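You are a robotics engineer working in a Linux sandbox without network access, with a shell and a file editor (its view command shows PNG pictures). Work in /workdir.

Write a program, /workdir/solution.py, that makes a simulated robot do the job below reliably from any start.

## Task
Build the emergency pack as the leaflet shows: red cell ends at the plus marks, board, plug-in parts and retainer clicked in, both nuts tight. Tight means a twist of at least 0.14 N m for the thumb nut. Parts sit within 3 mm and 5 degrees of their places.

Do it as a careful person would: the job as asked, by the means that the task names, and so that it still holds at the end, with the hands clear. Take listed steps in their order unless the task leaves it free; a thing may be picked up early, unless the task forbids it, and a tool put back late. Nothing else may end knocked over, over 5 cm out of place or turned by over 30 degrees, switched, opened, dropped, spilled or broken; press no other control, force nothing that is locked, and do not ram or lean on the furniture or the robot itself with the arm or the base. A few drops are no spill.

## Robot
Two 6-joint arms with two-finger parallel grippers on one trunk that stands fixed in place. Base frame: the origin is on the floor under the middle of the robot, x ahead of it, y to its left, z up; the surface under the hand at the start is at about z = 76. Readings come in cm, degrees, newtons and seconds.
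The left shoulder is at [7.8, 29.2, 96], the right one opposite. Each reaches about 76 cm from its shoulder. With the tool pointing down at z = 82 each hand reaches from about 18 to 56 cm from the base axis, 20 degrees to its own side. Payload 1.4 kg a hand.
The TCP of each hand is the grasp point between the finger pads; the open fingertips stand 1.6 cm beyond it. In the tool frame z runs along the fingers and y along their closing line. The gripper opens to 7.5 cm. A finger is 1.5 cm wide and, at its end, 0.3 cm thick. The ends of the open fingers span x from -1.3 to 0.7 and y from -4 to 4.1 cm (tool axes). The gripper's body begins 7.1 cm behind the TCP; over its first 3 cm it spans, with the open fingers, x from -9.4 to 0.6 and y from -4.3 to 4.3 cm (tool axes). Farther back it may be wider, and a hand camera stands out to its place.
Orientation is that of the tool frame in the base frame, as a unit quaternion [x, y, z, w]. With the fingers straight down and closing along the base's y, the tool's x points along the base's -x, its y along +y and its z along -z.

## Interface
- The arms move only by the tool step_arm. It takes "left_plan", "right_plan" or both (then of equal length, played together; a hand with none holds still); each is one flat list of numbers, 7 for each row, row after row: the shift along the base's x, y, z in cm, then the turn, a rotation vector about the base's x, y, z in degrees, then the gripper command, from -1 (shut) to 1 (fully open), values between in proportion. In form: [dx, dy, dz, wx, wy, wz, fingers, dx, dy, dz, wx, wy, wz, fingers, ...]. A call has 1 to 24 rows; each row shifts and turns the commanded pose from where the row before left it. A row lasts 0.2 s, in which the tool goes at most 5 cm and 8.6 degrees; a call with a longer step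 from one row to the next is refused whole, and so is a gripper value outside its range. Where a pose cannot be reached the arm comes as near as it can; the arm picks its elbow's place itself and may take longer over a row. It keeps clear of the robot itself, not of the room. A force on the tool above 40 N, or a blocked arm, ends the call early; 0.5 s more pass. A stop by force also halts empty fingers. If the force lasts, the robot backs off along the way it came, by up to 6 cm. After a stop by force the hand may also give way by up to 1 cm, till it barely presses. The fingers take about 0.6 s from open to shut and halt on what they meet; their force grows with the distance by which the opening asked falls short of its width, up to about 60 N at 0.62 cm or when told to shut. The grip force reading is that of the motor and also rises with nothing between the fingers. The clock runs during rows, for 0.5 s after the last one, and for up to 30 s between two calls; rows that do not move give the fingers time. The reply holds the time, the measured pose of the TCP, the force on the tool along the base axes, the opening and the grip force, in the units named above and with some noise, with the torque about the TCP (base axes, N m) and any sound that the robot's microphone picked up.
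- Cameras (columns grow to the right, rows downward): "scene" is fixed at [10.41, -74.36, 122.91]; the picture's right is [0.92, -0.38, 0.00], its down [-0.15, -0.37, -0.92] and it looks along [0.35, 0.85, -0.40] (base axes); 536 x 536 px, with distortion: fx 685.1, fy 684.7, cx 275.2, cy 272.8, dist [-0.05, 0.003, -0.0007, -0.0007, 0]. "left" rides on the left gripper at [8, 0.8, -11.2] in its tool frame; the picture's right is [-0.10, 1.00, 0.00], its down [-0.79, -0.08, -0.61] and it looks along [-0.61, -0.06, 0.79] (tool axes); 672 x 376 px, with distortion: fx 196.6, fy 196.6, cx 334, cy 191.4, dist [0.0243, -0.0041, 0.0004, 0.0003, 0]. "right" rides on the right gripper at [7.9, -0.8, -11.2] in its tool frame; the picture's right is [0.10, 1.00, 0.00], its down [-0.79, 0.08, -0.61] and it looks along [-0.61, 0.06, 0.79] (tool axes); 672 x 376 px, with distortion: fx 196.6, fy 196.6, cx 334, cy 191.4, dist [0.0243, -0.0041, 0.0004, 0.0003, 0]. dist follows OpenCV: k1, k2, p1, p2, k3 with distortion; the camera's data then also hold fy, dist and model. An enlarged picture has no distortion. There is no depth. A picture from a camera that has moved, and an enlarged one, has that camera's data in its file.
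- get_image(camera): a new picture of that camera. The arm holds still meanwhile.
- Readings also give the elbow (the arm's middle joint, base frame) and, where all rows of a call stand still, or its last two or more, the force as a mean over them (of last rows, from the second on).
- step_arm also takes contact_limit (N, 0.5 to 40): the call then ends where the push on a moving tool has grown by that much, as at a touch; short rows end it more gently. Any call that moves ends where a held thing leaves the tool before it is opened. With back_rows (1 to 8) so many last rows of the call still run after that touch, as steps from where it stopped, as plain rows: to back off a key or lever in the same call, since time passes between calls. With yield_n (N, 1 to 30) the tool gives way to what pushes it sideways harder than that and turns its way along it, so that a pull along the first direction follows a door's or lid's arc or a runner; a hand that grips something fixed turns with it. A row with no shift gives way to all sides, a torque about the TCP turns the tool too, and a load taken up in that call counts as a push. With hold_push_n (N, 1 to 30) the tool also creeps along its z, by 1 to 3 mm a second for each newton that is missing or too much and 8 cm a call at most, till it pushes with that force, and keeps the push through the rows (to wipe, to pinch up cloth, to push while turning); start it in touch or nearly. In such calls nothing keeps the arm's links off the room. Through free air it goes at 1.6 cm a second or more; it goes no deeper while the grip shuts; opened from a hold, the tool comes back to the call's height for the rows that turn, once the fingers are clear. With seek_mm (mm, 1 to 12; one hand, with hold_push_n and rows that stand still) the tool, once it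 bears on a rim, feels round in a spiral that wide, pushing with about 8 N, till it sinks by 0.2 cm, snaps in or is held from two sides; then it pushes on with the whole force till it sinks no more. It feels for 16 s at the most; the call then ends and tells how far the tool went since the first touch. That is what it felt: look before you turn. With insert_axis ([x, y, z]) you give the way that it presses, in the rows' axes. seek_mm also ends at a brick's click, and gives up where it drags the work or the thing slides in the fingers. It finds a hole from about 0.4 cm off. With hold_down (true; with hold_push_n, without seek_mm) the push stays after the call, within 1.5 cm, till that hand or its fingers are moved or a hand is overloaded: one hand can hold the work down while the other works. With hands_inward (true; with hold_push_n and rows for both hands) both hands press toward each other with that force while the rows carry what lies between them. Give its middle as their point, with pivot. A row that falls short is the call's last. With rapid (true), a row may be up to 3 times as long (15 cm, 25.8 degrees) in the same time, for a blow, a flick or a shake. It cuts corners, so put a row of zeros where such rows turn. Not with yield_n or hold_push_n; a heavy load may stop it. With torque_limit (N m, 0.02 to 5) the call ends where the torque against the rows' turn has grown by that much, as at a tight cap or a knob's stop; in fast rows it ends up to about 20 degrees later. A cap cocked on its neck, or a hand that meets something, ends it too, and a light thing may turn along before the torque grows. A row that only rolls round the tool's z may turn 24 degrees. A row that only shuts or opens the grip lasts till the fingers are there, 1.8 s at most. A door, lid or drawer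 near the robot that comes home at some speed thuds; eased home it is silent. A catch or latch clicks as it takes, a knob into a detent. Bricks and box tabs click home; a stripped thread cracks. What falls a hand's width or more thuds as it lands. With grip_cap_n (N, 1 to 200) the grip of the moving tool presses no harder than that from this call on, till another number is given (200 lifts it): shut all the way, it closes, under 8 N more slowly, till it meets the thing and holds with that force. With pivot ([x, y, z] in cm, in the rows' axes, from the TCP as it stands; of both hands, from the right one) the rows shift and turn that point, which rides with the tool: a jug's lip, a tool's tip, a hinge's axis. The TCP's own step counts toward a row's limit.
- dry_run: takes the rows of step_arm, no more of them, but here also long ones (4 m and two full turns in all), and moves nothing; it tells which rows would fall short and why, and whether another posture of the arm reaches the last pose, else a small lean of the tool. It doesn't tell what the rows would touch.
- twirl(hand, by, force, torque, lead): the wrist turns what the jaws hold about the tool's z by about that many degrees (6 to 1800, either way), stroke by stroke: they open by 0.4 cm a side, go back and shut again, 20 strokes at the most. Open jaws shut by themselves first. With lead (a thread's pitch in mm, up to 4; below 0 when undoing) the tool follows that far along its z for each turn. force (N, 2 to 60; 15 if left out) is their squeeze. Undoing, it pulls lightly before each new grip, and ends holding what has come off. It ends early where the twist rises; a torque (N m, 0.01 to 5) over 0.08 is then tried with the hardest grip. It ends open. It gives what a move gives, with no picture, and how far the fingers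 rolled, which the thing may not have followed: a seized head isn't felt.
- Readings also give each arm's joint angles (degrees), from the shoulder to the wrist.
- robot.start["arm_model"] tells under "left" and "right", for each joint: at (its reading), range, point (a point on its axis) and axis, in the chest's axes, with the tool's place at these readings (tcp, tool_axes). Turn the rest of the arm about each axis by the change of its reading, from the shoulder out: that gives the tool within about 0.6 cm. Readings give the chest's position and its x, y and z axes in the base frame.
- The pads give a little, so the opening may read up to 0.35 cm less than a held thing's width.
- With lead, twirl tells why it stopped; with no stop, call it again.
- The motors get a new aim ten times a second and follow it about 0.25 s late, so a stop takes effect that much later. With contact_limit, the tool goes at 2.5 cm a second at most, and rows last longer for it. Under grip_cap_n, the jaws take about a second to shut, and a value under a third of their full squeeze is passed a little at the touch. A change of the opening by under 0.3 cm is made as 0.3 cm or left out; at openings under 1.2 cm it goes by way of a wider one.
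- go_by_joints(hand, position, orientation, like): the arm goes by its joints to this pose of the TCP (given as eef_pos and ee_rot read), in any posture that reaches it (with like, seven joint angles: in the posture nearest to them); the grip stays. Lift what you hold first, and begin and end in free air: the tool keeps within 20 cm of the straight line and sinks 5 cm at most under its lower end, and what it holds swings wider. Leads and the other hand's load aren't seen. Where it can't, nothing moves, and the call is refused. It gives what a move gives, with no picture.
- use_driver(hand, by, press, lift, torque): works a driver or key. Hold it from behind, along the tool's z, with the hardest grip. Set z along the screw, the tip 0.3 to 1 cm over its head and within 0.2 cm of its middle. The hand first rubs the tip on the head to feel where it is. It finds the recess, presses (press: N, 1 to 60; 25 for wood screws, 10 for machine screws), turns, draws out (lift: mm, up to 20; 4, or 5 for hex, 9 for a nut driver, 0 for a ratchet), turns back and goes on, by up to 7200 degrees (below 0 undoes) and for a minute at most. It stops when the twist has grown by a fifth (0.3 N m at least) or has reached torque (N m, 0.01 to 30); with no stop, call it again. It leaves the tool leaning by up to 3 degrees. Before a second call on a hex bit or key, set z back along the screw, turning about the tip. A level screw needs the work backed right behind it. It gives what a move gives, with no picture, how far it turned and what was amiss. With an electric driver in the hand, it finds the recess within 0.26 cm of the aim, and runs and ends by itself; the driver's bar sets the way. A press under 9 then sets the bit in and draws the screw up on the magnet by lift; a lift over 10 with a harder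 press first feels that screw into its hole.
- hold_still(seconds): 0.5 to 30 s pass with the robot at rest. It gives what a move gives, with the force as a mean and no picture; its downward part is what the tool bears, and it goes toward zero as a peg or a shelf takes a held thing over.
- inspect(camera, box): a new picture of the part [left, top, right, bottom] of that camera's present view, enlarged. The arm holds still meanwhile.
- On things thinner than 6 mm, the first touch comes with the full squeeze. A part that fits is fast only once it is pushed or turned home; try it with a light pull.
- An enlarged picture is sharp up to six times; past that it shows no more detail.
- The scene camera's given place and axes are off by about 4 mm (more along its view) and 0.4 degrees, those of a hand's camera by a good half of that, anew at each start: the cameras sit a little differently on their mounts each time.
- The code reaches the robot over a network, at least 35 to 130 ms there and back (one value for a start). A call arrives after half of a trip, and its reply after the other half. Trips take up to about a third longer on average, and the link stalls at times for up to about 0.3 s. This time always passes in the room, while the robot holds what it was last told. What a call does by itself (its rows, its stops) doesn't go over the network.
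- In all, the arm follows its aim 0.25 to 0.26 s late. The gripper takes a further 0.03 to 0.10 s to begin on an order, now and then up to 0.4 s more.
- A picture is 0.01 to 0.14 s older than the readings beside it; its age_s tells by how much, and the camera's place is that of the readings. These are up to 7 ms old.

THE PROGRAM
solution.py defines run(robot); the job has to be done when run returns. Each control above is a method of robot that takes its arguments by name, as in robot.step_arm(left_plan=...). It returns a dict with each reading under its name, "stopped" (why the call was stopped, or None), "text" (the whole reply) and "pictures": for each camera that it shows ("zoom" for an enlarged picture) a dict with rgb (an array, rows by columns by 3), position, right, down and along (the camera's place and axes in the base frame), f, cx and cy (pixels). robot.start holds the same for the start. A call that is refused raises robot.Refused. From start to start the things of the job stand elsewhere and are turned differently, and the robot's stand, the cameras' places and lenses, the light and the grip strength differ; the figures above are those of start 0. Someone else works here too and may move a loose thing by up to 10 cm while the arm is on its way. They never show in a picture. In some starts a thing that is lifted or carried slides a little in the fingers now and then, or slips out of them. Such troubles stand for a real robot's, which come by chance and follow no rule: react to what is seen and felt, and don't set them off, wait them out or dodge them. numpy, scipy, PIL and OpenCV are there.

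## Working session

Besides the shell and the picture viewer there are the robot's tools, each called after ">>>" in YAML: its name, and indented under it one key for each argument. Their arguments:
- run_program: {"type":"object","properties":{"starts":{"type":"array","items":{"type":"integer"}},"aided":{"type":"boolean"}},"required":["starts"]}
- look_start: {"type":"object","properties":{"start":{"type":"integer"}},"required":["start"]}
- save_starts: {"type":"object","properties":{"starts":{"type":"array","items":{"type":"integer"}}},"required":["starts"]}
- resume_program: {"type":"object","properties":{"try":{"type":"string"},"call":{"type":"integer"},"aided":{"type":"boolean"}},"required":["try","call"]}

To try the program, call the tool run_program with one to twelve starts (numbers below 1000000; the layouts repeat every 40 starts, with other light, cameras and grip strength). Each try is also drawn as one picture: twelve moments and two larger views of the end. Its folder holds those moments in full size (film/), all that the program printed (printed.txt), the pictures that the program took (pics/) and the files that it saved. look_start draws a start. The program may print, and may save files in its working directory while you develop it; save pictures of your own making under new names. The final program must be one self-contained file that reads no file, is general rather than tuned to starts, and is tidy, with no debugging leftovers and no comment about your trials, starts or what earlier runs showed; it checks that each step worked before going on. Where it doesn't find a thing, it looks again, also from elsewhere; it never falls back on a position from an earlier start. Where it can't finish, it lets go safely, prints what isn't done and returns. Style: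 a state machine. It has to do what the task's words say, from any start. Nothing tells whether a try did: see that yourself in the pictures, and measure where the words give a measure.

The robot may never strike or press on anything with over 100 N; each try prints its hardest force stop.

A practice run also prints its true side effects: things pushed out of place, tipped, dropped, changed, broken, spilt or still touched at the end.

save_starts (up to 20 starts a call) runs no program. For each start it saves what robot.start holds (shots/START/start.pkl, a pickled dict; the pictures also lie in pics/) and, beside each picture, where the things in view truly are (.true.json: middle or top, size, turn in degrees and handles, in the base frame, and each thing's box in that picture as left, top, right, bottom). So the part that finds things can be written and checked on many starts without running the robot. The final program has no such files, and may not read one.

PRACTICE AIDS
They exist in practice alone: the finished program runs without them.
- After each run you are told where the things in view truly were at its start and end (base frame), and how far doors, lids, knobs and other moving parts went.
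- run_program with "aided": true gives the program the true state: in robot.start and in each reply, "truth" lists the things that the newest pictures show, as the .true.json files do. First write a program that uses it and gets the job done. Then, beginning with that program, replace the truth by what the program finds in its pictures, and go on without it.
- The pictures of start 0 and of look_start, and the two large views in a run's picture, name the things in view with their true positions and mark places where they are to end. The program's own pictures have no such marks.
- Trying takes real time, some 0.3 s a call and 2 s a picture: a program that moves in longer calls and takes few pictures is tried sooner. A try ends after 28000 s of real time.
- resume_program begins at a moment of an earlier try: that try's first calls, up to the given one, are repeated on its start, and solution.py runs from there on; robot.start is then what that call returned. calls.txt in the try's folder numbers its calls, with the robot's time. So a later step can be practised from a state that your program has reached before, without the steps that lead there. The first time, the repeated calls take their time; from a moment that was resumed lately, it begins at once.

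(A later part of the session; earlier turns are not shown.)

View /workdir/tmp/pol42.png

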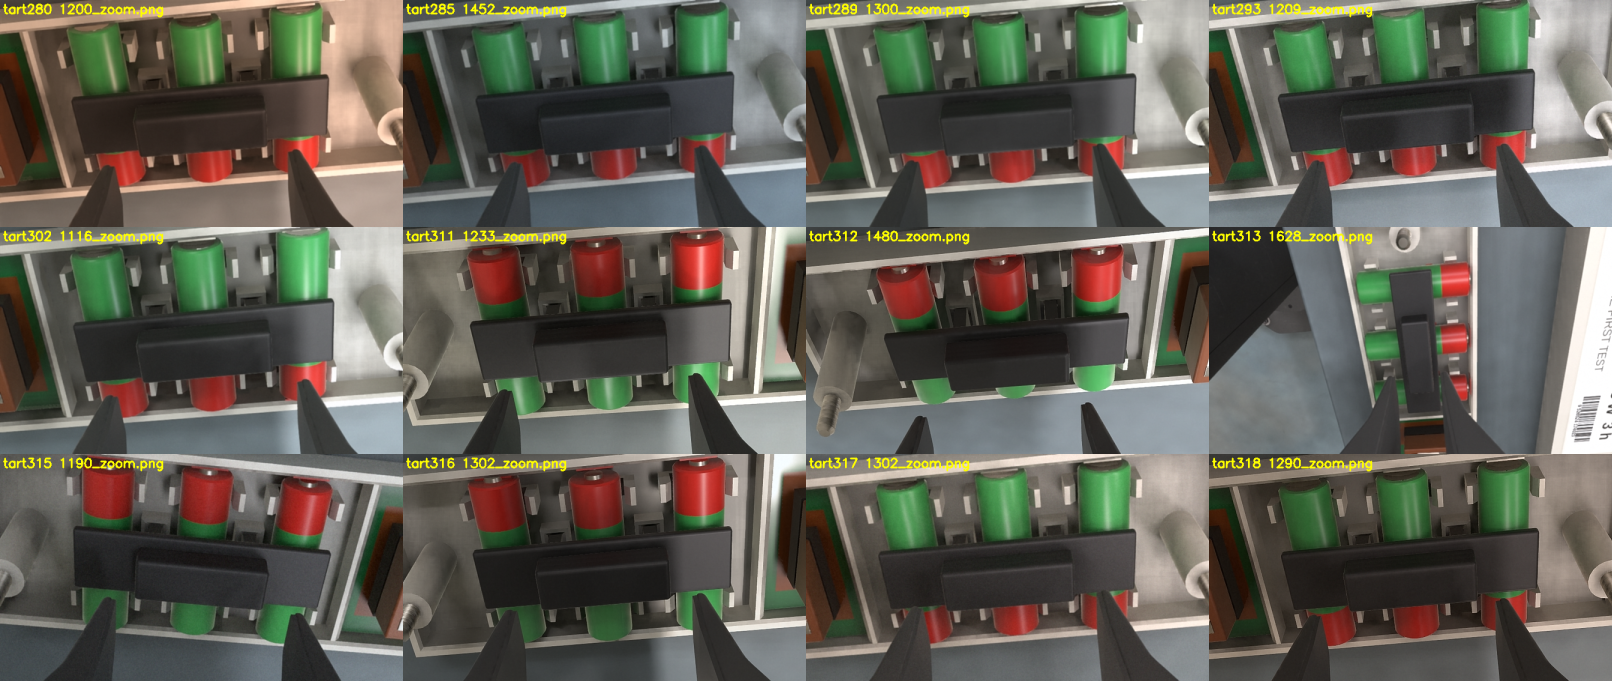

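View /workdir/tmp/end42.png

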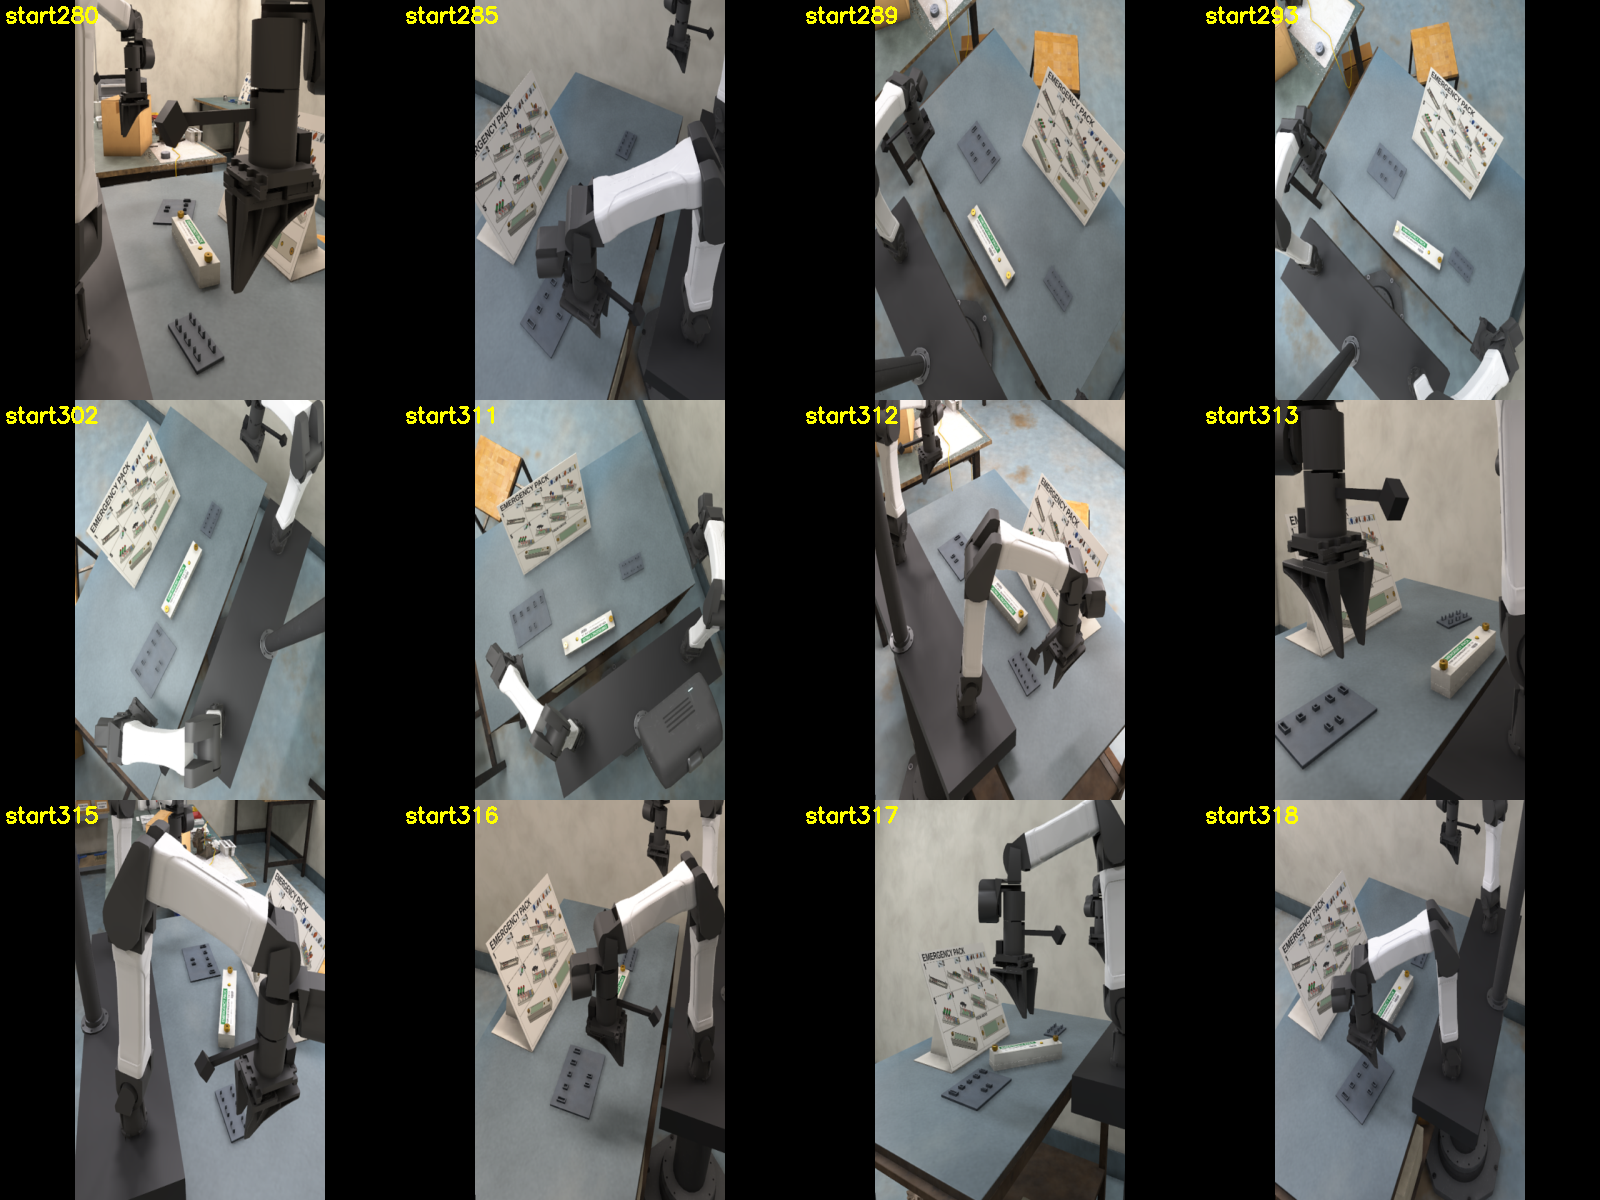

